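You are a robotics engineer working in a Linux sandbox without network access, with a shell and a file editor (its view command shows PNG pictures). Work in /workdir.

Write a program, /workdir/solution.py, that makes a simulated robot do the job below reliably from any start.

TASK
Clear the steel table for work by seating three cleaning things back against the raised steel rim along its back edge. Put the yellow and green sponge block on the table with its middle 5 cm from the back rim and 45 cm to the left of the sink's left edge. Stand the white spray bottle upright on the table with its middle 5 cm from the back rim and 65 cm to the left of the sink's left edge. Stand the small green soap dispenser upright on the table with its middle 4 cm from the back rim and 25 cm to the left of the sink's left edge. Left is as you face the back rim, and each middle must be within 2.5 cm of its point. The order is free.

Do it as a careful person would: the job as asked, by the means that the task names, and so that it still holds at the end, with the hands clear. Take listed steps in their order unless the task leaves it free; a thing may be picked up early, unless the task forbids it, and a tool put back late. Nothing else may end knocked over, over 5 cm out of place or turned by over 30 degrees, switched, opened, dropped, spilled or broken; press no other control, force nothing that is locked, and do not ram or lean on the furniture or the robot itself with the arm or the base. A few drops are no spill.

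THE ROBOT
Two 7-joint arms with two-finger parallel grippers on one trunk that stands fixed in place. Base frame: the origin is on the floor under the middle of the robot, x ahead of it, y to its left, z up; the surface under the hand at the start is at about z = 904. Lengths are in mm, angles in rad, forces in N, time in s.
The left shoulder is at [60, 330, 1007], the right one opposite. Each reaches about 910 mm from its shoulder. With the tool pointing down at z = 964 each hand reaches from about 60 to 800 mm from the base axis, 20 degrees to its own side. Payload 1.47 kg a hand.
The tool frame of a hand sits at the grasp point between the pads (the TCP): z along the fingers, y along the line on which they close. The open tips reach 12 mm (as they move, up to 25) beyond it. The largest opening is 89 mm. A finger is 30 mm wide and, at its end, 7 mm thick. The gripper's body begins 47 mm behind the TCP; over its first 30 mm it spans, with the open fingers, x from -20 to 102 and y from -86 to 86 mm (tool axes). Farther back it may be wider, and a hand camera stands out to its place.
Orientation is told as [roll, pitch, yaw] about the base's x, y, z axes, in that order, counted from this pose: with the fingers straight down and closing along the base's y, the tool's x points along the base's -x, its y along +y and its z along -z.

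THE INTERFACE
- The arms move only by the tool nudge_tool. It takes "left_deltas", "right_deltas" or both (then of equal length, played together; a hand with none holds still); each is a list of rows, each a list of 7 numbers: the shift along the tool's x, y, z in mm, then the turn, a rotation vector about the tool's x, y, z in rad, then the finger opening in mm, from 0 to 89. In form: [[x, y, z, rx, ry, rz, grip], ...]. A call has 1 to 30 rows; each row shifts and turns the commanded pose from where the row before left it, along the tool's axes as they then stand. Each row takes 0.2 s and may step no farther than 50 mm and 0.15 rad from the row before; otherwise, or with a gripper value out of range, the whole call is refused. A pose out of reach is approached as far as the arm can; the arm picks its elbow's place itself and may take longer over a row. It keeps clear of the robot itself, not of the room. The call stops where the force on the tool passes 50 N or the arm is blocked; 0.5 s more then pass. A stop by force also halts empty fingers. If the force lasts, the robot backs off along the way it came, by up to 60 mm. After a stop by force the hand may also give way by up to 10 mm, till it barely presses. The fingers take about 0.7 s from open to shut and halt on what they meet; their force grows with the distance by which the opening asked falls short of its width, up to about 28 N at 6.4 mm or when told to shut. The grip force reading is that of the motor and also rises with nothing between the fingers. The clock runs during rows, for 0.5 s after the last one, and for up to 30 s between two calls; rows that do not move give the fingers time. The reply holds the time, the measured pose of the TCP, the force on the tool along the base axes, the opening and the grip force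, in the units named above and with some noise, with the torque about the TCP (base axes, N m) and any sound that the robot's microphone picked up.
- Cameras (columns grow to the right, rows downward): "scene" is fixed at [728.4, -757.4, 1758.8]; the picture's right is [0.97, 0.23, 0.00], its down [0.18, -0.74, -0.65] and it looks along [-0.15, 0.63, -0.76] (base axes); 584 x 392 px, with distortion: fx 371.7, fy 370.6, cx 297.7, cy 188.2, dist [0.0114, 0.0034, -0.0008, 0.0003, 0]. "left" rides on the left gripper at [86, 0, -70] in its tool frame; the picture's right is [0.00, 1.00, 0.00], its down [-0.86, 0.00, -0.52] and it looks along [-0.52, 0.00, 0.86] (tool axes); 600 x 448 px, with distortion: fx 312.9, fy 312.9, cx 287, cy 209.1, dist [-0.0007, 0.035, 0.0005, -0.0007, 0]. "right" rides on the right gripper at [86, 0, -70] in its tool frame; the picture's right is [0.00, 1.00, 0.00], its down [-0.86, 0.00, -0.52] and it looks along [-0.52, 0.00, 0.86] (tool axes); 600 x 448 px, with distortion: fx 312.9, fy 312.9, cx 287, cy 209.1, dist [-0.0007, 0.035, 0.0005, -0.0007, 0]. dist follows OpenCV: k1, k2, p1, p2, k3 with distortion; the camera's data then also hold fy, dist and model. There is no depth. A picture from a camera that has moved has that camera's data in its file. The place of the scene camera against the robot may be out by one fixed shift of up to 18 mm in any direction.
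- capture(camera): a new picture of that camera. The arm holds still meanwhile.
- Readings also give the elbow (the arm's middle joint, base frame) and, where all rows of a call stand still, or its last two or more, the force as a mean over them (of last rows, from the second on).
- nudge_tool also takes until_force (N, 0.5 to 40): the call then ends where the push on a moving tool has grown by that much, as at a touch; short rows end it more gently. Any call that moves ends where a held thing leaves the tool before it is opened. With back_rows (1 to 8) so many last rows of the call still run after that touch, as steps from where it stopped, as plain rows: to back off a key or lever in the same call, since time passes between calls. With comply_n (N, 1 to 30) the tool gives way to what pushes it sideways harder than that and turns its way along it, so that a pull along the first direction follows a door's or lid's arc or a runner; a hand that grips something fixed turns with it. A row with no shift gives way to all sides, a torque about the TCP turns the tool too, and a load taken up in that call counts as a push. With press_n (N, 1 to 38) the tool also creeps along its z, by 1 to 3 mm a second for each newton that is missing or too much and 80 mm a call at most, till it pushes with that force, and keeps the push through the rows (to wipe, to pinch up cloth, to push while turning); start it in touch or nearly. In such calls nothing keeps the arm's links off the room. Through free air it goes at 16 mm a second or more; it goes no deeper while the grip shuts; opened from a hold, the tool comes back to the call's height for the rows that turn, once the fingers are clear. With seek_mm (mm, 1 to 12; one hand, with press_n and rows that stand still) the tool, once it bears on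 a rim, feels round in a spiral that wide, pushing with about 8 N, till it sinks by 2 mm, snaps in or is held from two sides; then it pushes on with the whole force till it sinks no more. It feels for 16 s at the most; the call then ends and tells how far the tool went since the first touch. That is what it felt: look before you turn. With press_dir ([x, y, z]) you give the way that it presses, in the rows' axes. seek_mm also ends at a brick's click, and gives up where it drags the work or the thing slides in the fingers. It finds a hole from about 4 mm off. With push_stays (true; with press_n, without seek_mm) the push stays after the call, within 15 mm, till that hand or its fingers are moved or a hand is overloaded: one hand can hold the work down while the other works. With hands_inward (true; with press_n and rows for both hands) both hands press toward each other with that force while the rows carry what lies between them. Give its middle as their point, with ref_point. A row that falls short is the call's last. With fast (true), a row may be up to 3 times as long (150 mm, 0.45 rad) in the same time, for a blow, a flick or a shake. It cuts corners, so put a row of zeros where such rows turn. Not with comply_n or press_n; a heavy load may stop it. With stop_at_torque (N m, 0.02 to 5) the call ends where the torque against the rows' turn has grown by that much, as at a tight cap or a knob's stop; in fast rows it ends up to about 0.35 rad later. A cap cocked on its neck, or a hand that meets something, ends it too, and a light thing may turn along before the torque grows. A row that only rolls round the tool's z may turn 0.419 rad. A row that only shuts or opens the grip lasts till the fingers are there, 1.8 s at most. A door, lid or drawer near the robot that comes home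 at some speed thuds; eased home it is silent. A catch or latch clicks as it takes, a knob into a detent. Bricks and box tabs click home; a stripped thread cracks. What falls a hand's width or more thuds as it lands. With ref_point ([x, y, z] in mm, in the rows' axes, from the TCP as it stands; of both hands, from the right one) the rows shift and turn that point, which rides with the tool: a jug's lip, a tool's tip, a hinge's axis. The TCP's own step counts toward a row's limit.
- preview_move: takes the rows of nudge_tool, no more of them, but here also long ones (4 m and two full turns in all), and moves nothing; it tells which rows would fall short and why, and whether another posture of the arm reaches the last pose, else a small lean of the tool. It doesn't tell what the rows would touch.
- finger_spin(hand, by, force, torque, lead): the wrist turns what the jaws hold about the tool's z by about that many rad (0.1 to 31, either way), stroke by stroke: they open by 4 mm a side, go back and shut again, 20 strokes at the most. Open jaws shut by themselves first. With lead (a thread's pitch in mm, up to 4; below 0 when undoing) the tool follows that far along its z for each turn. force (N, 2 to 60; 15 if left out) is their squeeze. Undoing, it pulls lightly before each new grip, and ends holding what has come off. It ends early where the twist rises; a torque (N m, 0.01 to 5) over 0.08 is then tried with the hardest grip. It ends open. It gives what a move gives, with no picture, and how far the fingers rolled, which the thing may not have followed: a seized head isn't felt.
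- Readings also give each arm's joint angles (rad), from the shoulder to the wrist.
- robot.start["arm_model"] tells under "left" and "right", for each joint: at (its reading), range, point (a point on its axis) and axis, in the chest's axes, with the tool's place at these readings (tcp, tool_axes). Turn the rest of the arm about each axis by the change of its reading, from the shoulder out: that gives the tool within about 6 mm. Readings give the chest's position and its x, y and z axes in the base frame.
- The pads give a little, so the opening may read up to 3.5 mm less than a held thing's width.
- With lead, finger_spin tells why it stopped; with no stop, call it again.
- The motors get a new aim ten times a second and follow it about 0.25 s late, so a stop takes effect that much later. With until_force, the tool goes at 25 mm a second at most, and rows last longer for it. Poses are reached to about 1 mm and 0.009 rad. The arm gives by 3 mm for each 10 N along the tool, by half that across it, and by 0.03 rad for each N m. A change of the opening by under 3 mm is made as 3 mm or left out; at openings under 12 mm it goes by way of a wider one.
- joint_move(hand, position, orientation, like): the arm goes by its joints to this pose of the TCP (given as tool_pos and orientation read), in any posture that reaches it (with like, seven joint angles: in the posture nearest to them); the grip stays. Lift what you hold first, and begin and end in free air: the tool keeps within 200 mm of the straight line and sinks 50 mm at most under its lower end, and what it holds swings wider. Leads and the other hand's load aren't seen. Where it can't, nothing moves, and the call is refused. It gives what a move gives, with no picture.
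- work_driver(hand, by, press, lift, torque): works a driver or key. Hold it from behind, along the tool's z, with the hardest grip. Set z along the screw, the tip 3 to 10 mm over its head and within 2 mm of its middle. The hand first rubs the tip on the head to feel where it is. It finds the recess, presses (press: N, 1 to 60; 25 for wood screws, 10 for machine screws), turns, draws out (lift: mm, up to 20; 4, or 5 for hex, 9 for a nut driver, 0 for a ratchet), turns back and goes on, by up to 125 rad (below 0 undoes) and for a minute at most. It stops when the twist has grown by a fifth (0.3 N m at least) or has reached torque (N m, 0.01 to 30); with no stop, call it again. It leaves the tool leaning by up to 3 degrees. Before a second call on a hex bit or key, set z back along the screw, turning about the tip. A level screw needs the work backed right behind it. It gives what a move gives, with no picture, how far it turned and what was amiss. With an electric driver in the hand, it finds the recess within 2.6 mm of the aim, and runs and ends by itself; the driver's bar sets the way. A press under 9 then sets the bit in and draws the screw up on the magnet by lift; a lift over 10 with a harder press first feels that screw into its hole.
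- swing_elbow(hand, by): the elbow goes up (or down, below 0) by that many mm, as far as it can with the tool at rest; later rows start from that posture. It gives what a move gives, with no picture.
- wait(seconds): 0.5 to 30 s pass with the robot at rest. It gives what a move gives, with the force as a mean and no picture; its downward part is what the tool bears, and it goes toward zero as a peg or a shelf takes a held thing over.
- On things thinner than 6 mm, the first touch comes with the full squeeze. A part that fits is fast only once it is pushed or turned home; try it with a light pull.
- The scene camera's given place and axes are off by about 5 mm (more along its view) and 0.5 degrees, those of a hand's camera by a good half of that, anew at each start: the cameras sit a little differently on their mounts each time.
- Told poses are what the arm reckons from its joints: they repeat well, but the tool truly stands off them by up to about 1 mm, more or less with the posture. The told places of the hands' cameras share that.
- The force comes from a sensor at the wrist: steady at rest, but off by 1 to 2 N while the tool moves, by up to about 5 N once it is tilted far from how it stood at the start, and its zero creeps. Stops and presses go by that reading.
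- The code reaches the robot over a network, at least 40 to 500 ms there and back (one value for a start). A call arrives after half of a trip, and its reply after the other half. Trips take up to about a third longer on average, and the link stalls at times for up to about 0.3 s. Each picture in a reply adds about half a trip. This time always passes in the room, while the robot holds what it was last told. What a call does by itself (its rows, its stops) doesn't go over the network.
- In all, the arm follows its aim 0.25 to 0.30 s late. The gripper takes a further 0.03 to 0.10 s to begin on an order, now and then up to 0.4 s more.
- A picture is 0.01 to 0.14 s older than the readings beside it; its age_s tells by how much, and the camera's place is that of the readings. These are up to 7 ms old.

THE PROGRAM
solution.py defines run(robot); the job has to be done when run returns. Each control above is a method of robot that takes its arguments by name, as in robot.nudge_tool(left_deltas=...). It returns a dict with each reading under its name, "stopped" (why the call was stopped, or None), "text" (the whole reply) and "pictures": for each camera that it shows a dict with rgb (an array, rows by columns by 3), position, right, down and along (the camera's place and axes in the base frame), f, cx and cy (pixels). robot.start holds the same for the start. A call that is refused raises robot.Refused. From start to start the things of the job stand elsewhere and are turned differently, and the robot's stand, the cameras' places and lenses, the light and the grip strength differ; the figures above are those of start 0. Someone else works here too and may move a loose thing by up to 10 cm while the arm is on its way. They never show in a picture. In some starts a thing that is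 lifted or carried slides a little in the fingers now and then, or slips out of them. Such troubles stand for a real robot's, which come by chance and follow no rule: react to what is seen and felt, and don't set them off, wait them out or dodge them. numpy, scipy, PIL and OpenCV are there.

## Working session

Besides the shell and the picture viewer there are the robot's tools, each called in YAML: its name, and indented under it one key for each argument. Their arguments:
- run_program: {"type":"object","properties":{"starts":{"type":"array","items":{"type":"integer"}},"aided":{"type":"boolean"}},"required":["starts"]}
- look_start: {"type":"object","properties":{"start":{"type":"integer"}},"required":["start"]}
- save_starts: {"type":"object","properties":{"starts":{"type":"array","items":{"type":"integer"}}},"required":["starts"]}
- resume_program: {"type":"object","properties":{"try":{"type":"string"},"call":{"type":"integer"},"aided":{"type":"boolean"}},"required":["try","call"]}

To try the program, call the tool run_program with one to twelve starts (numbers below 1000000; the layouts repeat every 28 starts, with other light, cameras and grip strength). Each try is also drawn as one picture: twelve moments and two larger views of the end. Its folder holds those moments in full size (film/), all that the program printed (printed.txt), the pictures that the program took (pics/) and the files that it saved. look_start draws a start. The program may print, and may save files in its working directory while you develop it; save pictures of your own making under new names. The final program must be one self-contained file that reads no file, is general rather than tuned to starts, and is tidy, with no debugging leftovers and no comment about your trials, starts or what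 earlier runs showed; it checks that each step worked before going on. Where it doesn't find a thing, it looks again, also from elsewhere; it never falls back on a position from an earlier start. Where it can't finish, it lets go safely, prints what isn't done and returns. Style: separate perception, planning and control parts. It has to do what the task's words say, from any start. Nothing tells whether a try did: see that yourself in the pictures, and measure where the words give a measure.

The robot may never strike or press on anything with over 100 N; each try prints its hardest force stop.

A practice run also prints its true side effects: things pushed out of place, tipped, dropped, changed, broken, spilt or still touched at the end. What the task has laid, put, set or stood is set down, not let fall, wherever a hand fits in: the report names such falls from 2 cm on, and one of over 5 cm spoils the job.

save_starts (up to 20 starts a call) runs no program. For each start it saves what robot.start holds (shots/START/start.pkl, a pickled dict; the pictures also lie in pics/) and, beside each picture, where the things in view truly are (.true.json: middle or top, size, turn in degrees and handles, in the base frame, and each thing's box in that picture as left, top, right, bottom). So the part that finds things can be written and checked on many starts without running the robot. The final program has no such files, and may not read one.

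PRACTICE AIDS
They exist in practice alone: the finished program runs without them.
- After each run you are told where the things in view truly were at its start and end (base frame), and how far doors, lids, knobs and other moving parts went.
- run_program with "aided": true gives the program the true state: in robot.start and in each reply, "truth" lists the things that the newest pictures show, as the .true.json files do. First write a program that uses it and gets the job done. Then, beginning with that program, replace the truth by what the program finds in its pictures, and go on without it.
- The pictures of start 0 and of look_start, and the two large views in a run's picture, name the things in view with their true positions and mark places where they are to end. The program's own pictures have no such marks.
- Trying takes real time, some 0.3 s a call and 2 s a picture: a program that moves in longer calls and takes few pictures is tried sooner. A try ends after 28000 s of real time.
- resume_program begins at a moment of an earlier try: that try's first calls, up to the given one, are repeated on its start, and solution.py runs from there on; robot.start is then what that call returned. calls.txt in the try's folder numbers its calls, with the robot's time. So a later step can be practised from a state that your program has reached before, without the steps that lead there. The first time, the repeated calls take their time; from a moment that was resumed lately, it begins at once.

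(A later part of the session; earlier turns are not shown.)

```bash
cd /workdir && cat src/30_plan.py
```

```text
# ======================================================================================
# Planning
# ======================================================================================

CAMERA_ON_TOP = np.diag([1.0, -1.0, -1.0])
OPEN = 89.0
HOVER_Z = TABLE_Z + 340          # the hand passes over everything on the table at this height
STAND_OFF = 85.0                 # straight run of the hand up to a thing and away from it
LIFT = {SPRAY: 28.0, SOAP: 26.0, SPONGE: 18.0}     # things are carried low, so that one that slips has not far to go
RIM_GAP = 10.0                   # least distance from the rim at which a thing is set down


def tool_frame(way):
    """A waypoint is (x, y, z, heading, lean, tilt); tilt 0 points down, and the camera is on top."""
    return Frame(way[:3], turn(2, way[3]) @ turn(0, way[4]) @ turn(1, -way[5]) @ CAMERA_ON_TOP)


def waypoint(tool, near=0.0):
    """The waypoint of a tool pose, with its heading within half a turn of `near`."""
    M = tool.R @ CAMERA_ON_TOP
    heading = np.arctan2(-M[0, 1], M[1, 1])
    lean, tilt = np.arcsin(np.clip(M[2, 1], -1, 1)), np.arctan2(M[2, 0], M[2, 2])
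    return np.array([*tool.p, near + wrap(heading - near), lean, tilt])


def moved(way, by):
    return np.concatenate([way[:3] + by, way[3:]])


def backed_off(way, distance):
    return moved(way, -distance * tool_frame(way).R[:, 2])


def between(start, end, step, angle_step):
    """Evenly spaced waypoints after `start`, up to `end`."""
    change = end - start
    count = max(1, np.linalg.norm(change[:3]) / step, np.abs(change[3:]).sum() / angle_step)
    count = int(np.ceil(count))
    return [start + change * k / count for k in range(1, count + 1)]


def hand_spheres(tool, opening):
    """Centres and radii of the spheres that fill a hand."""
    hand = np.vstack([PALM_SPHERES, finger_spheres(opening)])
    return tool.outward(hand[:, :3]), hand[:, 3]


class Arm:
    """Kinematics of one arm, and the postures that its controller takes along a tool path."""

    LIMIT_MARGIN = np.array([0.2, 0.15, 0.2, 0.1, 0.2, 0.15, 0.3])
    HOME_POSTURE = [0.0, -0.8, 0.0, 1.7, 0.0, 1.4, 0.0]
    LOOKOUTS = {     # (x, y, heading, tilt), the angles in degrees
        "left": [(330, 260, -70, 55), (330, 360, 55, 55), (520, 380, -25, 35), (300, 420, 10, 15)],
        "right": [(330, -260, 70, 55), (400, -420, -20, 42), (520, -200, 25, 35), (300, -200, 20, 15)],
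    }

    def __init__(self, hand, start):
        model, chest = start["arm_model"][hand], Frame(start["chest position"], np.transpose(start["chest axes"]))
        self.hand, self.limits = hand, np.array(model["range"])
        self._set_axes(chest.outward(model["point"]), np.array(model["axis"]) @ chest.R.T)
        self.tool = chest * Frame(model["tcp"], np.transpose(model["tool_axes"]))
        self.tool, _, _, points, axes = self.forward(-np.array(model["at"]))
        self._set_axes(points, axes)
        self.shoulder = self.points[1]
        wrist = self.tool.inward(self.points[5])
        self.wrist_back, self.wrist_aside = -wrist[2], np.hypot(*wrist[:2])
        self.span = sum(np.linalg.norm(self.points[i] - self.points[3]) for i in (1, 5))
        self.home = np.array([400.0, 0.9 * self.shoulder[1], TABLE_Z + 510, 0, 0, 48 * DEG])
        self.lookouts = [np.array([x, y, TABLE_Z + 500, heading * DEG, 0, tilt * DEG])
                         for x, y, heading, tilt in self.LOOKOUTS[hand]]

    def _set_axes(self, points, axes):
        self.points, self.axes = points, axes / np.linalg.norm(axes, axis=1)[:, None]
        self.cross = np.array([np.cross(np.eye(3), axis) for axis in self.axes])
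        self.cross2 = self.cross @ self.cross

    def forward(self, q):
        """The tool pose, each link's rotation and shift, and each joint's point and axis."""
        turns = np.eye(3) + np.sin(q)[:, None, None] * self.cross + (1 - np.cos(q))[:, None, None] * self.cross2
        R, t, points = np.empty((8, 3, 3)), np.zeros((8, 3)), np.empty((7, 3))
        R[0] = np.eye(3)
        for i in range(7):
            points[i] = R[i] @ self.points[i] + t[i]
            R[i + 1] = R[i] @ turns[i]
            t[i + 1] = points[i] - R[i + 1] @ self.points[i]
        return Frame(t[7], R[7]) * self.tool, R, t, points, np.einsum("nij,nj->ni", R[:7], self.axes)

    def step_to(self, q, target):
        """The posture after the least joint motion to a nearby tool pose; None if there is none."""
        for _ in range(8):
            tool, _, _, points, axes = self.forward(q)
            E = target.R @ tool.R.T
            error = np.concatenate([(target.p - tool.p) / 1000, (E - E.T)[[2, 0, 1], [1, 2, 0]] / 2])
            if np.abs(error[:3]).max() < 5e-4 and np.abs(error[3:]).max() < 2e-3:
                return q
            lever = (tool.p - points) / 1000
            sweep = axes[:, [1, 2, 0]] * lever[:, [2, 0, 1]] - axes[:, [2, 0, 1]] * lever[:, [1, 2, 0]]
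            J = np.hstack([sweep, axes]).T
            q = q + J.T @ np.linalg.solve(J @ J.T + 1e-4 * np.eye(6), error)
        return None

    def follow(self, q, tools):
        """The postures along tool poses; None where the arm stretches, jerks or nears a joint limit."""
        low = np.minimum(self.limits[:, 0] + self.LIMIT_MARGIN, q - 0.02)
        high = np.maximum(self.limits[:, 1] - self.LIMIT_MARGIN, q + 0.02)
        postures = []
        for tool in tools:
            after = self.step_to(q, tool)
            if after is None or np.any(after < low) or np.any(after > high) or np.abs(after - q).max() > 0.6:
                return None
            q = after
            postures.append(q)
        return postures

    def home_posture(self):
        q = np.array(self.HOME_POSTURE)
        for way in between(waypoint(self.forward(q)[0]), self.home, 25, 0.1):
            q = self.step_to(q, tool_frame(way))
        return q

    def bearing(self, point):
        return np.arctan2(*(point - self.shoulder)[1::-1])

    def spheres(self, q, opening):
        """Centres and radii of the spheres that fill the arm (first) and its hand."""
        tool, R, t, _, _ = self.forward(q)
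        link = ARM_SPHERES[:, 0].astype(int)
        arm = np.einsum("nij,nj->ni", R[link], ARM_SPHERES[:, 1:4] + self.shoulder) + t[link]
        centres, radii = hand_spheres(tool, opening)
        return np.vstack([arm, centres]), np.concatenate([ARM_SPHERES[:, 4], radii])

    def strain(self, positions, directions):
        """A cost of tool poses that grows as the arm stretches, folds or reaches backward."""
        to_shoulder = self.shoulder - (positions - self.wrist_back * directions)
        along = np.sum(to_shoulder * directions, axis=-1)
        across = np.sqrt(np.maximum(np.sum(to_shoulder ** 2, axis=-1) - along ** 2, 0))
        wrist = np.hypot(along, across - self.wrist_aside)
        outward = (positions - self.shoulder)[..., :2]
        forward = np.sum(outward * directions[..., :2], axis=-1) / np.linalg.norm(outward, axis=-1)
        cost = (np.maximum(wrist - 560, 0) / 50) ** 2 + (np.maximum(340 - wrist, 0) / 70) ** 2
        cost = cost + 5 * np.maximum(0.3 - forward, 0) ** 2
        return np.where((wrist > self.span - 7) | (wrist < 170), np.inf, cost)


class World:
    """What stands where: the bench frame, the job's things, litter and the arms' postures."""

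    def __init__(self, arms):
        self.arms, self.bench, self.things, self.litter, self.postures = arms, None, {}, [], {}
        self.berth = 12.0        # how far the arm keeps off the job's things

    def with_thing(self, name, pose):
        """A copy in which a thing stands at another pose, or nowhere (None)."""
        other = copy(self)
        other.things = {key: value for key, value in {**self.things, name: pose}.items() if value is not None}
        return other

    def tight(self):
        """A copy in which the arm may come close to the job's things."""
        other = copy(self)
        other.berth = 4.0
        return other

    def miss(self, name):
        """How far a thing's middle is from its goal; infinite if it does not stand as it should."""
        pose = self.things.get(name)
        if pose is None or pose.R[2, 2] < 0.95:
            return np.inf
        return np.linalg.norm(self.bench.inward(pose.outward(SHAPES[name].middle))[:2] - GOALS[name])

    def obstacles(self, skip=None):
        """Triples (solid, pose, margin)."""
        found = [(STAND, Frame(), 20)]
        if self.bench is not None:
            found += [(TABLE_TOP, self.bench, 1), (BACK_RIM, self.bench, 4), (FITTINGS, self.bench, 15)]
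        found += [(SHAPES[name].solid, pose, self.berth) for name, pose in self.things.items() if name != skip]
        return found + [(Solid([post(0, 0, r, 0, h)]), on_table(x, y), 4) for x, y, r, h in self.litter]

    def hits(self, points, radii, skip=None):
        return any(solid.touches(pose.inward(points), radii + margin) for solid, pose, margin in self.obstacles(skip))

    def has_room_to_open(self, way, name):
        """Whether a hand that has set a thing down can open wide and back off."""
        return not any(self.tight().hits(*hand_spheres(tool_frame(backed_off(way, back)), OPEN), name)
                       for back in (0, STAND_OFF))

    def arm_is_clear(self, arm, postures, opening, skip=None):
        """Whether an arm keeps off the room, itself and the other arm; only its hand may near `skip`."""
        spheres = [arm.spheres(q, opening) for q in postures]
        centres, radii = np.array([c for c, _ in spheres]), spheres[0][1]
        if self.hits(centres.reshape(-1, 3), np.tile(radii, len(postures)), skip):
            return False
        links = len(ARM_SPHERES)
        if skip in self.things:
            points = self.things[skip].inward(centres[:, :links].reshape(-1, 3))
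            if SHAPES[skip].solid.touches(points, np.tile(radii[:links], len(postures)) + 10):
                return False
        upper, lower = np.flatnonzero(ARM_SPHERES[:, 0] <= 2), np.arange(links - 6, len(radii))
        gaps = np.linalg.norm(centres[:, upper, None] - centres[:, None, lower], axis=-1)
        if (gaps < radii[upper, None] + radii[lower] + 10).any():
            return False
        other = next(hand for hand in HANDS if hand != arm.hand)
        other_centres, other_radii = self.arms[other].spheres(self.postures[other], OPEN)
        large, other_large = radii > 12, other_radii > 12
        gaps = np.linalg.norm(centres[:, large, None] - other_centres[other_large], axis=-1)
        return not (gaps < radii[large, None] + other_radii[other_large] + 35).any()

    def load_is_clear(self, arm, postures, name, poses):
        """Whether a carried thing keeps off everything but the table's top."""
        hull = SHAPES[name].hull[::2]
        points = np.array([pose.outward(hull) for pose in poses])
        for solid, pose, margin in self.obstacles(name):
            flat = pose.inward(points.reshape(-1, 3))
            if solid is not TABLE_TOP and solid.touches(flat, np.full(len(flat), 1.5 * margin)):
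                return False
        upper = np.flatnonzero(ARM_SPHERES[:, 0] <= 5)
        for q, cloud in zip(postures, points):
            centres, radii = arm.spheres(q, OPEN)
            if (np.linalg.norm(cloud[:, None] - centres[upper], axis=-1) < radii[upper] + 10).any():
                return False
        return True

    def trace(self, arm, q, ways, opening, skip=None, load=None):
        """The posture at the end of a path, or None if it is not safe. `load` is the pose of `skip` in the tool."""
        world = self if load is None else self.with_thing(skip, None)
        for start, end in zip(ways, ways[1:]):
            tools = [tool_frame(way) for way in between(start, end, 22, 0.1)]
            postures = arm.follow(q, tools)
            if postures is None:
                return None
            if not world.arm_is_clear(arm, postures, opening, skip):
                return None
            if load is not None and not world.load_is_clear(arm, postures, skip, [tool * load for tool in tools]):
                return None
            q = postures[-1]
        return q

    def route(self, arm, q, start, end, opening):
        """A safe way for the empty hand: (waypoints from start to end, last posture), or None."""
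        def overhead(way):
            inward = (arm.shoulder - way[:3]) * (1, 1, 0)
            inward /= np.linalg.norm(inward)
            if way[2] > HOVER_Z:
                return [[]]
            return [[moved(way, pull * inward + rise * UP)] for rise, pull in (
                (HOVER_Z - way[2], 0), (HOVER_Z - way[2], 70), (100, 0), (100, 90), (HOVER_Z - way[2], 160),
                (HOVER_Z - way[2] + 60, -60))] + [[]]

        swings = [[]] + [[np.array([arm.shoulder[0] + 480, y, HOVER_Z + 30, end[3], 0, min(end[5], 50 * DEG)])]
                         for y in (0.5 * arm.shoulder[1], arm.shoulder[1])]
        for swing, leave, arrive in product(swings, overhead(start), overhead(end)):
            ways = [start] + leave + swing + arrive + [end]
            last = self.trace(arm, q, ways, opening)
            if last is not None:
                return ways, last
        return None

    def first_route(self, arm, tool):
        """A way home for a hand that points down: up, round about its own axis, and home. None if it is not safe."""
        for near in (np.pi, -np.pi, 0.0):
            start = waypoint(tool, near)
            high = moved(start, max(TABLE_Z + 325 - start[2], 0) * UP)
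            ways = [start, high, high * (1, 1, 1, 0, 0, 0), arm.home]
            if self.trace(arm, self.postures[arm.hand], ways, OPEN) is not None:
                return ways
        return None


# A grasp holds the tool at `seat` in the thing's frame. The hand comes in with `opening` and leaves with
# `release`; once the jaws have shut to `width`, the thing is at `load` in the tool's frame.
Grasp = namedtuple("Grasp", "seat opening width release load cost")


def keeps_off(solid, tool, opening, run=0.0):
    """Whether the hand keeps off a solid on a straight run up to `tool` (in the solid's frame)."""
    spheres = (hand_spheres(tool * Frame(-back * UP), opening) for back in np.arange(0, run + 1, 6.0))
    return not any(solid.touches(centres, radii + 4) for centres, radii in spheres)


def neck_grasps(name, height, tilts):
    """Grasps from the side on a bottle's neck and collar, clear of its trigger or pump."""
    shape, grasps = SHAPES[name], []
    for heading, (tilt, cost) in product(np.arange(-120, 121, 10) * DEG, tilts):
        seat = tool_frame(backed_off(np.array([0, 0, height, heading, 0, tilt * DEG]), 11))
        if keeps_off(shape.solid, seat, 66, STAND_OFF) and all(keeps_off(shape.head, seat, g) for g in (31, 43, 55)):
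            grasps.append(Grasp(seat, 66.0, 31.0, 56.0, seat.inverse(), cost))
    return grasps


def sponge_grasps():
    """Grasps across the sponge's width; skewed or leaning ones reach farther but cost more."""
    grasps = []
    for side, tilt, back, skew, lean in product((0, np.pi), (10, 25, 38, 48, 56, 62), (0, 16),
                                                (0, -10, 10, -18, 18), (0, -10, 10)):
        if lean and (not back or not skew):
            continue
        way = np.array([0, 0, 0, side, lean * DEG, tilt * DEG])
        tips = [(x, y * (g / 2 + 7), finger_reach(g)) for x in (-15, 15) for y in (-1, 1) for g in (OPEN, 50)]
        way[2] = 4 - tool_frame(way).outward(tips)[:, 2].min()
        way[0] = -np.cos(side) * (back + 8 * np.sin(tilt * DEG))
        held = tool_frame(way)
        seat = Frame(R=turn(2, skew * DEG)) * held
        cost = back / 25 + (skew / 11) ** 2 + 0.5 * abs(lean) + max(tilt - 50, 0) / 12
        grasps.append(Grasp(seat, OPEN, 46.0, 72.0 + 0.94 * abs(skew), held.inverse(), cost))
    return grasps


GRASPS = {
    SPRAY: neck_grasps(SPRAY, 195, [(80, 0), (70, 0.5), (90, 0.4), (60, 1.5)]),
    SOAP: neck_grasps(SOAP, 127, [(70, 0), (60, 0.4), (78, 0.3), (50, 1.0)]),
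    SPONGE: sponge_grasps(),
}


@cache
def tool_axes(name, held):
    """The tool's positions and directions in a thing's frame, for each grasp before or after the jaws shut."""
    tools = [grasp.load.inverse() if held else grasp.seat for grasp in GRASPS[name]]
    return np.array([tool.p for tool in tools]), np.array([tool.R[:, 2] for tool in tools])


def strains(arm, name, pose, held=False):
    """An arm's strain for each grasp of a thing at a pose."""
    positions, directions = tool_axes(name, held)
    return arm.strain(pose.outward(positions), directions @ pose.R.T)


def likeness(directions, direction):
    return np.exp(-np.sum((directions - direction) ** 2, axis=-1) / 0.3 ** 2)


# A move: the arm goes by `reach` to the stand-off of `seat`, takes the thing there,
# follows `carry` and sets it down at `place`, where its pose is `target`.
Move = namedtuple("Move", "name arm grasp reach seat carry place target")


class Planner:
    """Finds the next pick-and-place: arm, grasp, way across the table and place."""

    def __init__(self, world):
        self.world, self.picks = world, {}

    def goal_pose(self, name, yaw, spare=0.0):
        """The pose at the goal, drawn back as far as the thing needs to clear the rim, and that distance."""
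        shape, R = SHAPES[name], turn(2, yaw)
        foot = (shape.hull[shape.hull[:, 2] < RIM_HEIGHT] - shape.middle) @ R.T
        x, y = GOALS[name]
        back = max(x + foot[:, 0].max() + RIM_GAP, spare)
        return self.world.bench * Frame((np.array([x - back, y, 0]) - R @ shape.middle) * (1, 1, 0), R), back

    def goal_targets(self, name):
        """Pairs (cost, pose): near the point and flat against the rim is best."""
        targets = []
        for yaw in np.arange(0, 360, 10) * DEG:
            pose, back = self.goal_pose(name, yaw)
            askew = abs(np.cos(yaw)) * (name != SPONGE)
            if back < 13:
                targets.append(((back / 7) ** 2 + 2 * askew, pose))
            if back < 4:
                targets.append((2 + 2 * askew, self.goal_pose(name, yaw, 8)[0]))
        return targets

    def is_free(self, name, target):
        points = target.outward(SHAPES[name].hull[SHAPES[name].hull[:, 2] > 3])
        return not self.world.hits(points, np.zeros(len(points)), name)

    def pick(self, name, arm, grasp):
        """(reach, seat, posture at the seat) from the arm's home, or None."""
        world, pose = self.world, self.world.things[name]
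        seat = waypoint(pose * grasp.seat, arm.bearing(pose.p))
        before = backed_off(seat, STAND_OFF)
        if any(world.hits(*hand_spheres(tool_frame(way), grasp.opening), name) for way in (seat, before)):
            return None
        found = world.route(arm, world.postures[arm.hand], arm.home, before, grasp.opening)
        q = found and world.trace(arm, found[1], [before, seat], grasp.opening, name)
        return None if q is None else (found[0], seat, q)

    def carries(self, name, seat, place):
        """Ways from seat to place, each with the drop that it must allow: low round things, and last over low things."""
        bench = self.world.bench
        spots = [bench.outward((x, y, 0)) for x in (-110, -220, -330, -440, -550) for y in range(100, 1000, 110)]
        for lift, drop in ((LIFT[name], LIFT[name] - 4), (LIFT[name], 0), (46.0, 0)):
            start, end = moved(seat, lift * UP), moved(place, lift * UP)
            last = moved(end, -45 * bench.R[:, 0])
            yield [start, last, end], drop
            yield [start, np.r_[start[:3], last[3:]], last, end], drop
            yield [start, np.r_[last[:3], start[3:]], last, end], drop
            lengths = [np.linalg.norm((s - start[:3])[:2]) + np.linalg.norm((s - last[:3])[:2]) for s in spots]
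            for index, share in product(np.argsort(lengths)[:14], (0.5, 0.0, 1.0)):
                via = start + share * (last - start)
                via[:2] = spots[index][:2]
                yield [start, via, last, end], drop

    def carry(self, name, arm, q, seat, place, grasp):
        """A safe way for the held thing from seat to place from which the hand can leave, or None."""
        world, hull, away = self.world, SHAPES[name].hull[::3], backed_off(place, STAND_OFF)
        after = world.with_thing(name, tool_frame(place) * grasp.load)

        def passes(ways, drop):
            tools = [tool_frame(way) for a, b in zip(ways, ways[1:]) for way in between(a, b, 25, 0.2)]
            points = np.vstack([(tool * grasp.load).outward(hull) for tool in tools]) - drop * UP
            return not world.hits(points, np.full(len(points), 2.0), name)

        for ways in islice((ways for ways, drop in self.carries(name, seat, place) if passes(ways, drop)), 8):
            end = world.trace(arm, q, [seat] + ways + [place], grasp.width, name, grasp.load)
            end = None if end is None else after.trace(arm, end, [place, away], grasp.release, name)
            if end is not None and after.route(arm, end, away, arm.home, grasp.release):
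                return ways
        return None

    def move(self, name, targets, tries):
        """The cheapest safe move of a thing to one of the targets, or None. What is like a failed try goes last."""
        world, pose, arms = self.world, self.world.things[name], list(self.world.arms.values())
        targets = [(cost, target) for cost, target in targets if self.is_free(name, target)]
        if not targets:
            return None
        own, picking = np.array([grasp.cost for grasp in GRASPS[name]]), tool_axes(name, False)[1]
        placing = np.array([picking @ target.R.T for _, target in targets])
        costs = np.array([[own + strains(arm, name, pose) + strains(arm, name, target, held=True) + cost
                           + 0.4 * pose.angle_to(target) for cost, target in targets] for arm in arms])
        while tries > 0 and np.isfinite(costs.min()):
            side, spot, index = np.unravel_index(costs.argmin(), costs.shape)
            arm, target, grasp, key = arms[side], targets[spot][1], GRASPS[name][index], (name, side, index)
            costs[side, spot, index], tool = np.inf, target * grasp.load.inverse()
            if world.hits(*hand_spheres(tool, grasp.release), name):
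                continue
            tries -= 1
            if key not in self.picks:
                self.picks[key] = self.pick(name, arm, grasp)
            if self.picks[key] is None:
                costs[side] += likeness(picking, picking[index])
                costs[side, :, index] = np.inf
                continue
            reach, seat, q = self.picks[key]
            place = waypoint(tool, arm.bearing(target.p))
            carry = self.carry(name, arm, q, seat, place, grasp)
            if carry is not None:
                return Move(name, arm, grasp, reach, seat, carry, place, target)
            costs[side] += likeness(picking, picking[index]) * (0.3 + likeness(placing, placing[spot, index]))
        return None

    def direct(self, name, tries):
        return self.move(name, self.goal_targets(name), tries)

    def parking_spots(self, name):
        """Free poses on the table, easy to reach from the thing's place and toward its goal; best first, and varied."""
        world, pose, arms = self.world, self.world.things[name], self.world.arms.values()
        own, goals = np.array([grasp.cost for grasp in GRASPS[name]]), self.goal_targets(name)
        first = {arm: own + strains(arm, name, pose) for arm in arms}
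        second = {arm: own + np.min([cost + strains(arm, name, goal, held=True) for cost, goal in goals], axis=0)
                  for arm in arms}
        others, ranked, spots = [other.p for key, other in world.things.items() if key != name], [], []
        for x, y, yaw in product((-200, -290, -380, -470), range(130, 900, 90), np.arange(0, 360, 30) * DEG):
            spot = world.bench * Frame((x, y, 0), turn(2, yaw))
            there = {arm: strains(arm, name, spot) for arm in arms}
            cost = sum(min(np.min(step[arm] + there[arm]) for arm in arms) for step in (first, second))
            if np.isfinite(cost) and all(np.linalg.norm(spot.p - p) > 170 for p in others) and self.is_free(name, spot):
                ranked.append((cost + np.linalg.norm(spot.p - pose.p) / 250 + 0.4 * pose.angle_to(spot), spot))
        for _, spot in sorted(ranked, key=lambda row: row[0]):
            if all(np.linalg.norm(spot.p - other.p) > 130 or spot.angle_to(other) > 1.0 for other in [pose, *spots]):
                spots.append(spot)
        return spots

    def next_move(self, pending):
        """The move to make now: a thing to its goal, the tallest first, or else to a spot that opens such a move."""
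        for tries, name in product((10, 40), pending):
            move = self.direct(name, tries)
            if move:
                return move
        spots = {name: self.parking_spots(name) for name in pending}
        for rank, name in product(range(20), pending):
            move = rank < len(spots[name]) and self.move(name, [(0.0, spots[name][rank])], 8)
            if move and any(Planner(self.world.with_thing(name, move.target)).direct(other, 8) for other in pending):
                return move
        return None


def plan_move(world, pending):
    """The next move or None; only where things stand too close for any other does the arm come nearer to them."""
    return Planner(world).next_move(pending) or Planner(world.tight()).next_move(pending)


def place_below(move, way):
    """Where the tool would set its load down if the move ended at a waypoint."""
    return np.array([*way[:2], move.place[2], way[3], *move.place[4:]])
```

```bash
cd /workdir && cat src/20_perception.py
```

```text
# ======================================================================================
# Perception
# ======================================================================================

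OUTLINE_WEIGHT = 3.0                                # of a pixel of outline against one of colour
LEAST_FIT = {SPRAY: 0.6, SOAP: 0.68, SPONGE: 0.78}


def ramp(value, start, end):
    """0 at `start`, 1 at `end` and level beyond them."""
    return np.clip((value - start) / (end - start), 0, 1)


def camera_frame(picture):
    return Frame(picture["position"], np.column_stack([picture[k] for k in ("right", "down", "along")]))


class View:
    """An undistorted picture, its camera and what each pixel says about colours and edges."""

    def __init__(self, picture, shift=(0, 0, 0), shrink=1):
        self.camera = camera_frame(picture) * Frame(shift)
        focal, centre = np.array([picture["f"], picture["fy"]]), np.array([picture["cx"], picture["cy"]])
        lens = np.array([[focal[0], 0, centre[0]], [0, focal[1], centre[1]], [0, 0, 1]])
        rgb = cv2.undistort(np.asarray(picture["rgb"], np.float32), lens, np.array(picture["dist"], float))
        rgb = cv2.resize(rgb, None, fx=1 / shrink, fy=1 / shrink, interpolation=cv2.INTER_AREA)
        rgb = cv2.GaussianBlur(rgb, (0, 0), 0.7 / shrink)
        self.focal, self.centre = focal / shrink, (centre + 0.5) / shrink - 0.5
        self.size = np.array(rgb.shape[1::-1])
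        grey = rgb.mean(axis=2)
        lit = rgb[(grey >= min(80, np.median(grey))) & (rgb.max(axis=2) <= max(245, np.median(rgb.max(axis=2))))] + 1
        logs = np.log(rgb / np.median(lit / lit.mean(axis=1, keepdims=True), axis=0) + 12)
        a, b = logs[..., 1] - logs[..., 0], logs[..., 1] - logs[..., 2]
        hue, strength = np.degrees(np.arctan2(b, a)) % 360, np.hypot(a, b)

        def tint(low, high, least):
            return ramp(hue, low - 5, low + 5) * ramp(hue, high + 5, high - 5) * ramp(strength, 0.7 * least, 1.3 * least)

        green, yellow, orange = tint(18, 72, 0.22), tint(72, 108, 0.3), tint(110, 158, 0.33)
        self.masks, self.red = {GREEN: green, YELLOW: yellow, ORANGE: orange}, tint(166, 205, 0.5)
        self.dark = ramp(grey / np.median(lit), 0.5, 0.36) * ramp(strength, 0.3, 0.17)
        self.shade = np.log(grey + 20)
        # The fingers are dark and may hide anything, so a dark pixel speaks against no colour.
        seen = 1 - self.dark
        self.evidence = np.zeros((7, *grey.shape), np.float32)
        for colour, mask in self.masks.items():
            self.evidence[colour] = mask - (1 - mask) * seen
        self.evidence[PLAIN] = -(green + yellow + orange + self.red)
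        self.evidence[PARTLY_GREEN], self.evidence[PARTLY_ORANGE] = 0.7 * green, 0.5 * (orange + yellow)
        self.open = cv2.erode(seen, np.ones((5, 5)))
        slope = np.array(np.gradient(cv2.GaussianBlur(self.shade, (0, 0), 0.7)))
        self.normals = slope / np.hypot(np.hypot(*slope), 0.015) * self.open

    def project(self, points):
        """Pixels of points; those behind the camera land far outside the picture."""
        local = self.camera.inward(points)
        return local[..., :2] / np.maximum(local[..., 2:], 10) * self.focal + self.centre

    def at_height(self, pixel, height):
        """The point that a pixel shows at a height over the table, or None if it looks past that level."""
        ray = self.camera.R @ np.append((np.asarray(pixel) - self.centre) / self.focal, 1)
        length = (TABLE_Z + height - self.camera.p[2]) / ray[2]
        return self.camera.p + length * ray if 0 < length < 2000 else None

    def sample(self, image, points):
        """An image's values at a grid of points; NaN outside the picture."""
        pixels = np.clip(self.project(points), -10, 2000).astype(np.float32)
        return cv2.remap(image.astype(np.float32), pixels, None, cv2.INTER_LINEAR, borderValue=np.nan)

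    def draw(self, shape, pose):
        """The colours of a thing as this camera would see it, and the part of the picture that they fill."""
        corners = pose.outward(shape.corners)
        pixels = np.clip(self.project(corners), -2000, 2000)
        low = np.maximum(pixels.min(axis=(0, 1)) - 3, 0).astype(int)
        high = np.minimum(pixels.max(axis=(0, 1)) + 4, self.size).astype(int)
        if np.any(high - low < 4):
            return np.zeros((4, 4), np.uint8), np.s_[:4, :4]
        drawn = np.zeros((high - low)[::-1], np.uint8)
        spokes = pixels - pixels.mean(axis=1, keepdims=True)
        pixels -= 0.5 * spokes / (np.linalg.norm(spokes, axis=2, keepdims=True) + 0.1)     # filling adds half a pixel
        outlines = ((pixels - low) * 16).round().astype(np.int32)
        for index in np.argsort(-np.linalg.norm(corners.mean(axis=1) - self.camera.p, axis=1)):
            cv2.fillConvexPoly(drawn, cv2.convexHull(outlines[index]), shape.colours[index], shift=4)
        return drawn, np.s_[low[1]:high[1], low[0]:high[0]]

    def compare(self, shape, pose):
        """Holds a thing against the picture: (score, pixels of its colours and outline found, and in sight)."""
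        drawn, window = self.draw(shape, pose)
        votes = np.take_along_axis(self.evidence[(slice(None), *window)], drawn[None], axis=0)[0]
        coloured = votes[(drawn >= GREEN) & (drawn <= ORANGE)]
        body = np.minimum(drawn, 1)
        down, right = (cv2.Sobel(body, cv2.CV_32F, k, 1 - k, scale=OUTLINE_WEIGHT / 8) for k in (0, 1))
        outline = np.sum(np.sqrt(down * down + right * right) * self.open[window])
        edges = np.abs(down * self.normals[0][window] + right * self.normals[1][window]).sum()
        return np.array([votes.sum() + edges - 0.3 * outline, coloured[coloured > 0].sum() + edges,
                         np.abs(coloured).sum() + outline])

    def without(self, shape, pose):
        """A copy in which the pixels of a known thing speak neither for nor against another one."""
        drawn, window = self.draw(shape, pose)
        keep, other = np.ones(self.open.shape, np.float32), copy(self)
        keep[window] = cv2.dilate(drawn, np.ones((5, 5))) == 0
        other.evidence, other.normals, other.open = self.evidence * keep, self.normals * keep, self.open * keep
        other.masks = {colour: mask * keep for colour, mask in self.masks.items()}
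        return other


def blobs(mask, least):
    """(centre, pixels) of each patch of a soft mask that has at least so many pixels."""
    count, labels, stats, centres = cv2.connectedComponentsWithStats((mask > 0.5).astype(np.uint8))
    return [(centres[k], np.argwhere(labels == k)[:, ::-1]) for k in range(1, count) if stats[k, 4] >= least]


def climb(score, steps, halvings):
    """The offsets near zero at which `score` is highest, found with steps that halve."""
    best, steps = np.zeros(len(steps)), np.diag(np.array(steps, float))
    top = score(best)
    for _ in range(halvings):
        for _ in range(8):
            before = top
            for step in steps:
                for trial in (best + step, best - step):
                    value = score(trial)
                    if value > top:
                        best, top = trial, value
                        break
            if top == before:
                break
        steps /= 2
    return best


def find_camera_shift(views, mount):
    """How far a hand camera sits off its told `mount`, along its own axes, from the outline of the open fingers."""
    inner, outer = (mount.inward([(point + side * np.array(outward)) * (1, hand, 1) for start, end, outward in FINGER_EDGES
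                                  for point in np.linspace(start, end, 8) for hand in (1, -1)]) for side in (-0.7, 0.7))

    def scores(shifts):
        steps = [view.sample(view.shade, view.camera.outward(outer - shifts[:, None]))
                 - view.sample(view.shade, view.camera.outward(inner - shifts[:, None])) for view in views]
        return np.nan_to_num(steps).mean(axis=(0, 2)) - 2e-4 * np.sum(shifts ** 2, axis=1)

    shifts = np.array(list(product(np.arange(-8.0, 8.1), repeat=3)))
    start = shifts[scores(shifts).argmax()]
    shift = start + climb(lambda d: scores((start + d)[None])[0], (0.5, 0.5, 0.5), 3)
    return shift if scores(shift[None])[0] > 0.3 else np.zeros(3)


def find_sink(views):
    """The bench frame at which the sink's outline best parts bright steel from the darker basin."""
    cell = 2.5
    xs, ys = np.arange(0, 1200, cell), np.arange(-1250, 450, cell)
    grid = np.stack(np.broadcast_arrays(xs[:, None], ys, TABLE_Z), axis=-1)
    slopes, counts = np.zeros((2, *grid.shape[:2]), np.float32), np.zeros(grid.shape[:2])
    for view in views:
        slope = np.array(np.gradient(cv2.GaussianBlur(view.sample(view.shade, grid), (0, 0), 1.0)))
        length = np.hypot(*slope)
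        slopes += np.nan_to_num(slope / (length + 0.05))
        counts += np.isfinite(length)
    slopes /= np.sqrt(np.maximum(counts, 1))
    straight, quarter = SINK_HALF - SINK_CORNER, np.linspace(0, np.pi / 2, 12)
    normals = np.vstack([np.tile((1, 0), (30, 1)), np.column_stack([np.cos(quarter), np.sin(quarter)])])
    points = np.column_stack([np.full(42, straight), np.r_[np.linspace(-straight, straight, 30), [straight] * 12]])
    sides = [turn(2, k * np.pi / 2)[:2, :2].T for k in range(4)]
    points = np.vstack([(points + SINK_CORNER * normals) @ side for side in sides]) + SINK_MIDDLE
    normals = np.vstack([normals @ side for side in sides])

    def scores(origins, yaw):
        R = turn(2, yaw)[:2, :2].T
        cells = ((origins[:, None] + points @ R - (xs[0], ys[0]))[..., ::-1] / cell).astype(np.float32)
        return sum(cv2.remap(slope, cells, None, cv2.INTER_LINEAR) @ part for slope, part in zip(slopes, (normals @ R).T))

    origins = np.array(list(product(np.arange(650, 1100, 5.0), np.arange(-850, 200, 5.0))))
    rough = [(scores(origins, yaw), yaw) for yaw in np.arange(-12, 13, 2) * DEG]
    values, yaw = max(rough, key=lambda row: row[0].max())
    start = np.append(origins[values.argmax()], yaw)
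    x, y, yaw = start + climb(lambda d: scores((start + d)[None, :2], (start + d)[2])[0], (3, 3, 0.5 * DEG), 3)
    return on_table(x, y, yaw) if values.max() > 25 else None


def find_bench(views):
    """The bench frame from the sink's outline and the bright line at the foot of the rim, or None."""
    sink = find_sink(views)
    if sink is None:
        return None
    across, feet = np.arange(-45.0, 46.0), []
    for view, shift in product(views, (-150, 0, 150)):
        along = sink.inward(view.camera.p)[1] + shift + np.arange(-70.0, 71.0, 5.0)
        strip = view.sample(view.shade, sink.outward(np.stack(np.broadcast_arrays(across, along[:, None], 0), axis=-1)))
        if np.isfinite(strip).all() and -100 < along.mean() < TABLE_LENGTH - 250:
            profile = np.median(strip, axis=0)
            ridge = (2 * profile[6:-6] - profile[:-12] - profile[12:])[9:-9]
            if ridge.max() > 0.06:
                feet.append((across[15 + ridge.argmax()] + 1, along.mean()))
    if len(feet) < 2:
        return None
    x, y = np.transpose(feet)
    good = np.abs(x - np.median(x)) < 16
    feet = sink.outward(np.column_stack([x, y, np.zeros(len(x))])[good])
    yaw = -np.polyfit(feet[:, 1], feet[:, 0], 1)[0] if np.ptp(feet[:, 1]) > 400 else sink.yaw
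    axes = on_table(0, 0, yaw if abs(yaw) > 1.2 * DEG else 0.0)     # less than that is the cameras' own error
    edge = sink.outward((SINK_MIDDLE[0], 0, 0))
    return axes * Frame((axes.inward(feet)[:, 0].mean(), axes.inward(edge)[1], 0))


def on_work_top(bench, point):
    x, y, _ = bench.inward(point)
    return -TABLE_DEPTH < x < 0 and -150 < y < TABLE_LENGTH - 190


def find_litter(views, bench):
    """Small red or black things on the table, as rows (x, y, radius, height)."""
    found = []
    for view in views:
        for mask, height in ((view.red, 8), (view.dark, 30)):
            for centre, pixels in blobs(mask, 60):
                place = view.at_height(centre, height / 2)
                if place is None or not on_work_top(bench, place) or bench.inward(place)[1] < 40:
                    continue
                scale = view.camera.inward(place)[2] / view.focal[0]
                radius = scale * cv2.minEnclosingCircle(pixels.astype(np.float32))[1]
                filled = len(pixels) * scale ** 2 / (np.pi * radius ** 2)
                if 15 < radius < 60 and filled > (0.3 if mask is view.red else 0.6):
                    found.append((filled, *place[:2], radius + 3, height))
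    litter = []
    for _, *item in sorted(found, reverse=True):
        if all(np.hypot(item[0] - x, item[1] - y) > radius for x, y, radius, _ in litter):
            litter.append(tuple(item))
    return litter


# `fit` is the share of a thing's colours and outline that the views show where they should; `extent` is how
# many pixels of these are in sight.
Sighting = namedtuple("Sighting", "pose score fit extent")


def weigh(name, views, pose):
    """How well a pose explains the views; one in which the thing is hidden counts only a little against it."""
    rows = np.array([view.compare(SHAPES[name], pose) for view in views])
    score, found, extent = np.where(rows[:, 0] < 0, 0.3, 1.0) @ rows
    return Sighting(pose, score, found / max(extent, 1), extent)


def is_sure(name, sighting):
    return sighting.extent > 700 and sighting.fit > LEAST_FIT[name]


def fit_standing(name, views, pose, step=8.0):
    """The best sighting of a thing that stands on the table near a pose."""
    def at(change):
        return on_table(*(pose.p[:2] + turn(2, bearing)[:2, :2] @ change[:2]), pose.yaw + change[2])

    bearing = np.arctan2(*(pose.p - views[0].camera.p)[1::-1])
    return weigh(name, views, at(climb(lambda d: weigh(name, views, at(d)).score, (step, step, 1.5 * step * DEG), 4)))


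def search(name, views, bench):
    """Sightings of a standing thing anywhere on the table, best first, grown from patches of its colours."""
    colour, marks = MARKS[name]
    guesses = {}
    for view in views:
        for (centre, _), (ahead, height) in product(blobs(view.masks[colour], 8), marks):
            point = view.at_height(centre, height)
            for yaw in range(0, 360, 30) if point is not None else ():
                pose = on_table(*point[:2], yaw * DEG) * Frame((-ahead, 0, 0))
                if on_work_top(bench, pose.p):
                    guesses[(*(pose.p[:2] / 10).round(), yaw)] = pose
    ranked, tried = sorted((weigh(name, views, pose) for pose in guesses.values()), key=lambda s: -s.score), []
    for guess in ranked:
        if len(tried) < 6 and all(np.linalg.norm(guess.pose.p - pose.p) > 40 or guess.pose.angle_to(pose) > 1.2
                                  for pose in tried):
            tried.append(guess.pose)
    return sorted((fit_standing(name, views, pose) for pose in tried), key=lambda s: -s.score)


def apart_from(views, things, name):
    """The views without the other things."""
    for other, pose in things.items():
        if other != name:
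            views = [view.without(SHAPES[other], pose) for view in views]
    return views


def find_things(views, bench):
    """The poses of the things that the views show for sure. The sponge goes first: its green would mislead."""
    things = {}
    for name in (SPONGE, SOAP, SPRAY):
        sightings = [s for s in search(name, apart_from(views, things, name), bench) if is_sure(name, s)]
        if sightings:
            things[name] = sightings[0].pose
    return things


def track(name, views, things, bench):
    """Where the views show a thing now, at or near its known pose; None if they don't show it for sure."""
    views, known = apart_from(views, things, name), things[name]
    sighting = fit_standing(name, views, known, 5.0)
    if is_sure(name, sighting) and np.linalg.norm(sighting.pose.p - known.p) < 10:
        return sighting.pose
    near = [s for s in [sighting, *search(name, views, bench)]
            if is_sure(name, s) and np.linalg.norm(s.pose.p - known.p) < 130]
    return max(near, key=lambda s: s.score).pose if near else None


def has_moved(name, view, things, pose):
    """Whether a view shows a thing at a new pose, well in sight, and speaks against its known one."""
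    middle = view.project(pose.outward(SHAPES[name].middle))
    if np.linalg.norm(pose.p - things[name].p) < 20 or np.any(middle < 0) or np.any(middle > view.size):
        return False
    views = apart_from([view], things, name)
    return weigh(name, views, things[name]).score < 0.4 * weigh(name, views, pose).score


def slipped(load, slip):
    """The pose in the tool of a thing that was at `load`, after a slip (along x, along z, swing, lean, twist)."""
    x, z, swing, lean, twist = slip
    return Frame(R=turn(2, lean) @ turn(1, swing)) * Frame((x, 0, z)) * load * Frame(R=turn(2, twist))


def find_slip(name, view, tool, load, last):
    """How a held thing has slipped from `load`, searched for near the `last` slip; None if it is not in the hand."""
    def score(slip):
        doubt = np.sum(np.log1p(((slip - last) / (3, 3, DEG, DEG, 2 * DEG)) ** 2)) + max(slip[:2] @ up, 0) ** 2
        return view.compare(SHAPES[name], tool * slipped(load, slip))[0] - 8 * doubt

    def refine(start, halvings):
        return start + climb(lambda change: score(start + change), (4, 4, 3 * DEG, 3 * DEG, 6 * DEG), halvings)

    up = tool.R[2, [0, 2]]
    falls = [np.array([*(-drop * up), swing * DEG, lean * DEG, 0])
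             for drop, swing, lean in product((0, 11, 22), (-9, 0, 9), (-9, 0, 9)) if drop or not lean]
    slip = refine(max((refine(start, 1) for start in [last, *falls]), key=score), 3)
    return slip if np.hypot(*slip[:2]) < 45 and is_sure(name, weigh(name, [view], tool * slipped(load, slip))) else None


class Hold:
    """How a carried thing lies in the fingers."""

    def __init__(self, name, load):
        self.name, self.load, self.slip, self.sag = name, load, np.zeros(5), 0.0

    def begin(self, view, tool):
        """Takes in a view of the thing freshly gripped on the table; drops are counted from there."""
        self.slip, self.sag = np.zeros(5), 0.0
        self.update(view, tool)
        self.sag = self.drop(tool)

    def update(self, view, tool):
        """Takes in a view; tells whether it shows the thing in the hand."""
        slip = find_slip(self.name, view, tool, self.load, self.slip)
        if slip is not None:
            self.slip = slip
        return slip is not None

    def pose(self, tool):
        return tool * slipped(self.load, self.slip)

    def drop(self, tool):
        """How far the thing has slid down."""
        middle = SHAPES[self.name].middle
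        return ((tool * self.load).outward(middle) - self.pose(tool).outward(middle))[2] - self.sag


class Eyes:
    """The hand cameras, each calibrated against its own fingers."""

    def __init__(self, robot, tools):
        self.robot, self.shifts = robot, dict.fromkeys(HANDS, (0, 0, 0))
        self.mounts = {hand: tools[hand].inverse() * camera_frame(robot.start["pictures"][hand]) for hand in HANDS}

    def view(self, hand, shrink=1):
        return View(self.robot.capture(camera=hand)["pictures"][hand], self.shifts[hand], shrink)

    def calibrate(self, hand):
        self.shifts[hand] = find_camera_shift([View(self.robot.start["pictures"][hand]), self.view(hand)], self.mounts[hand])
```

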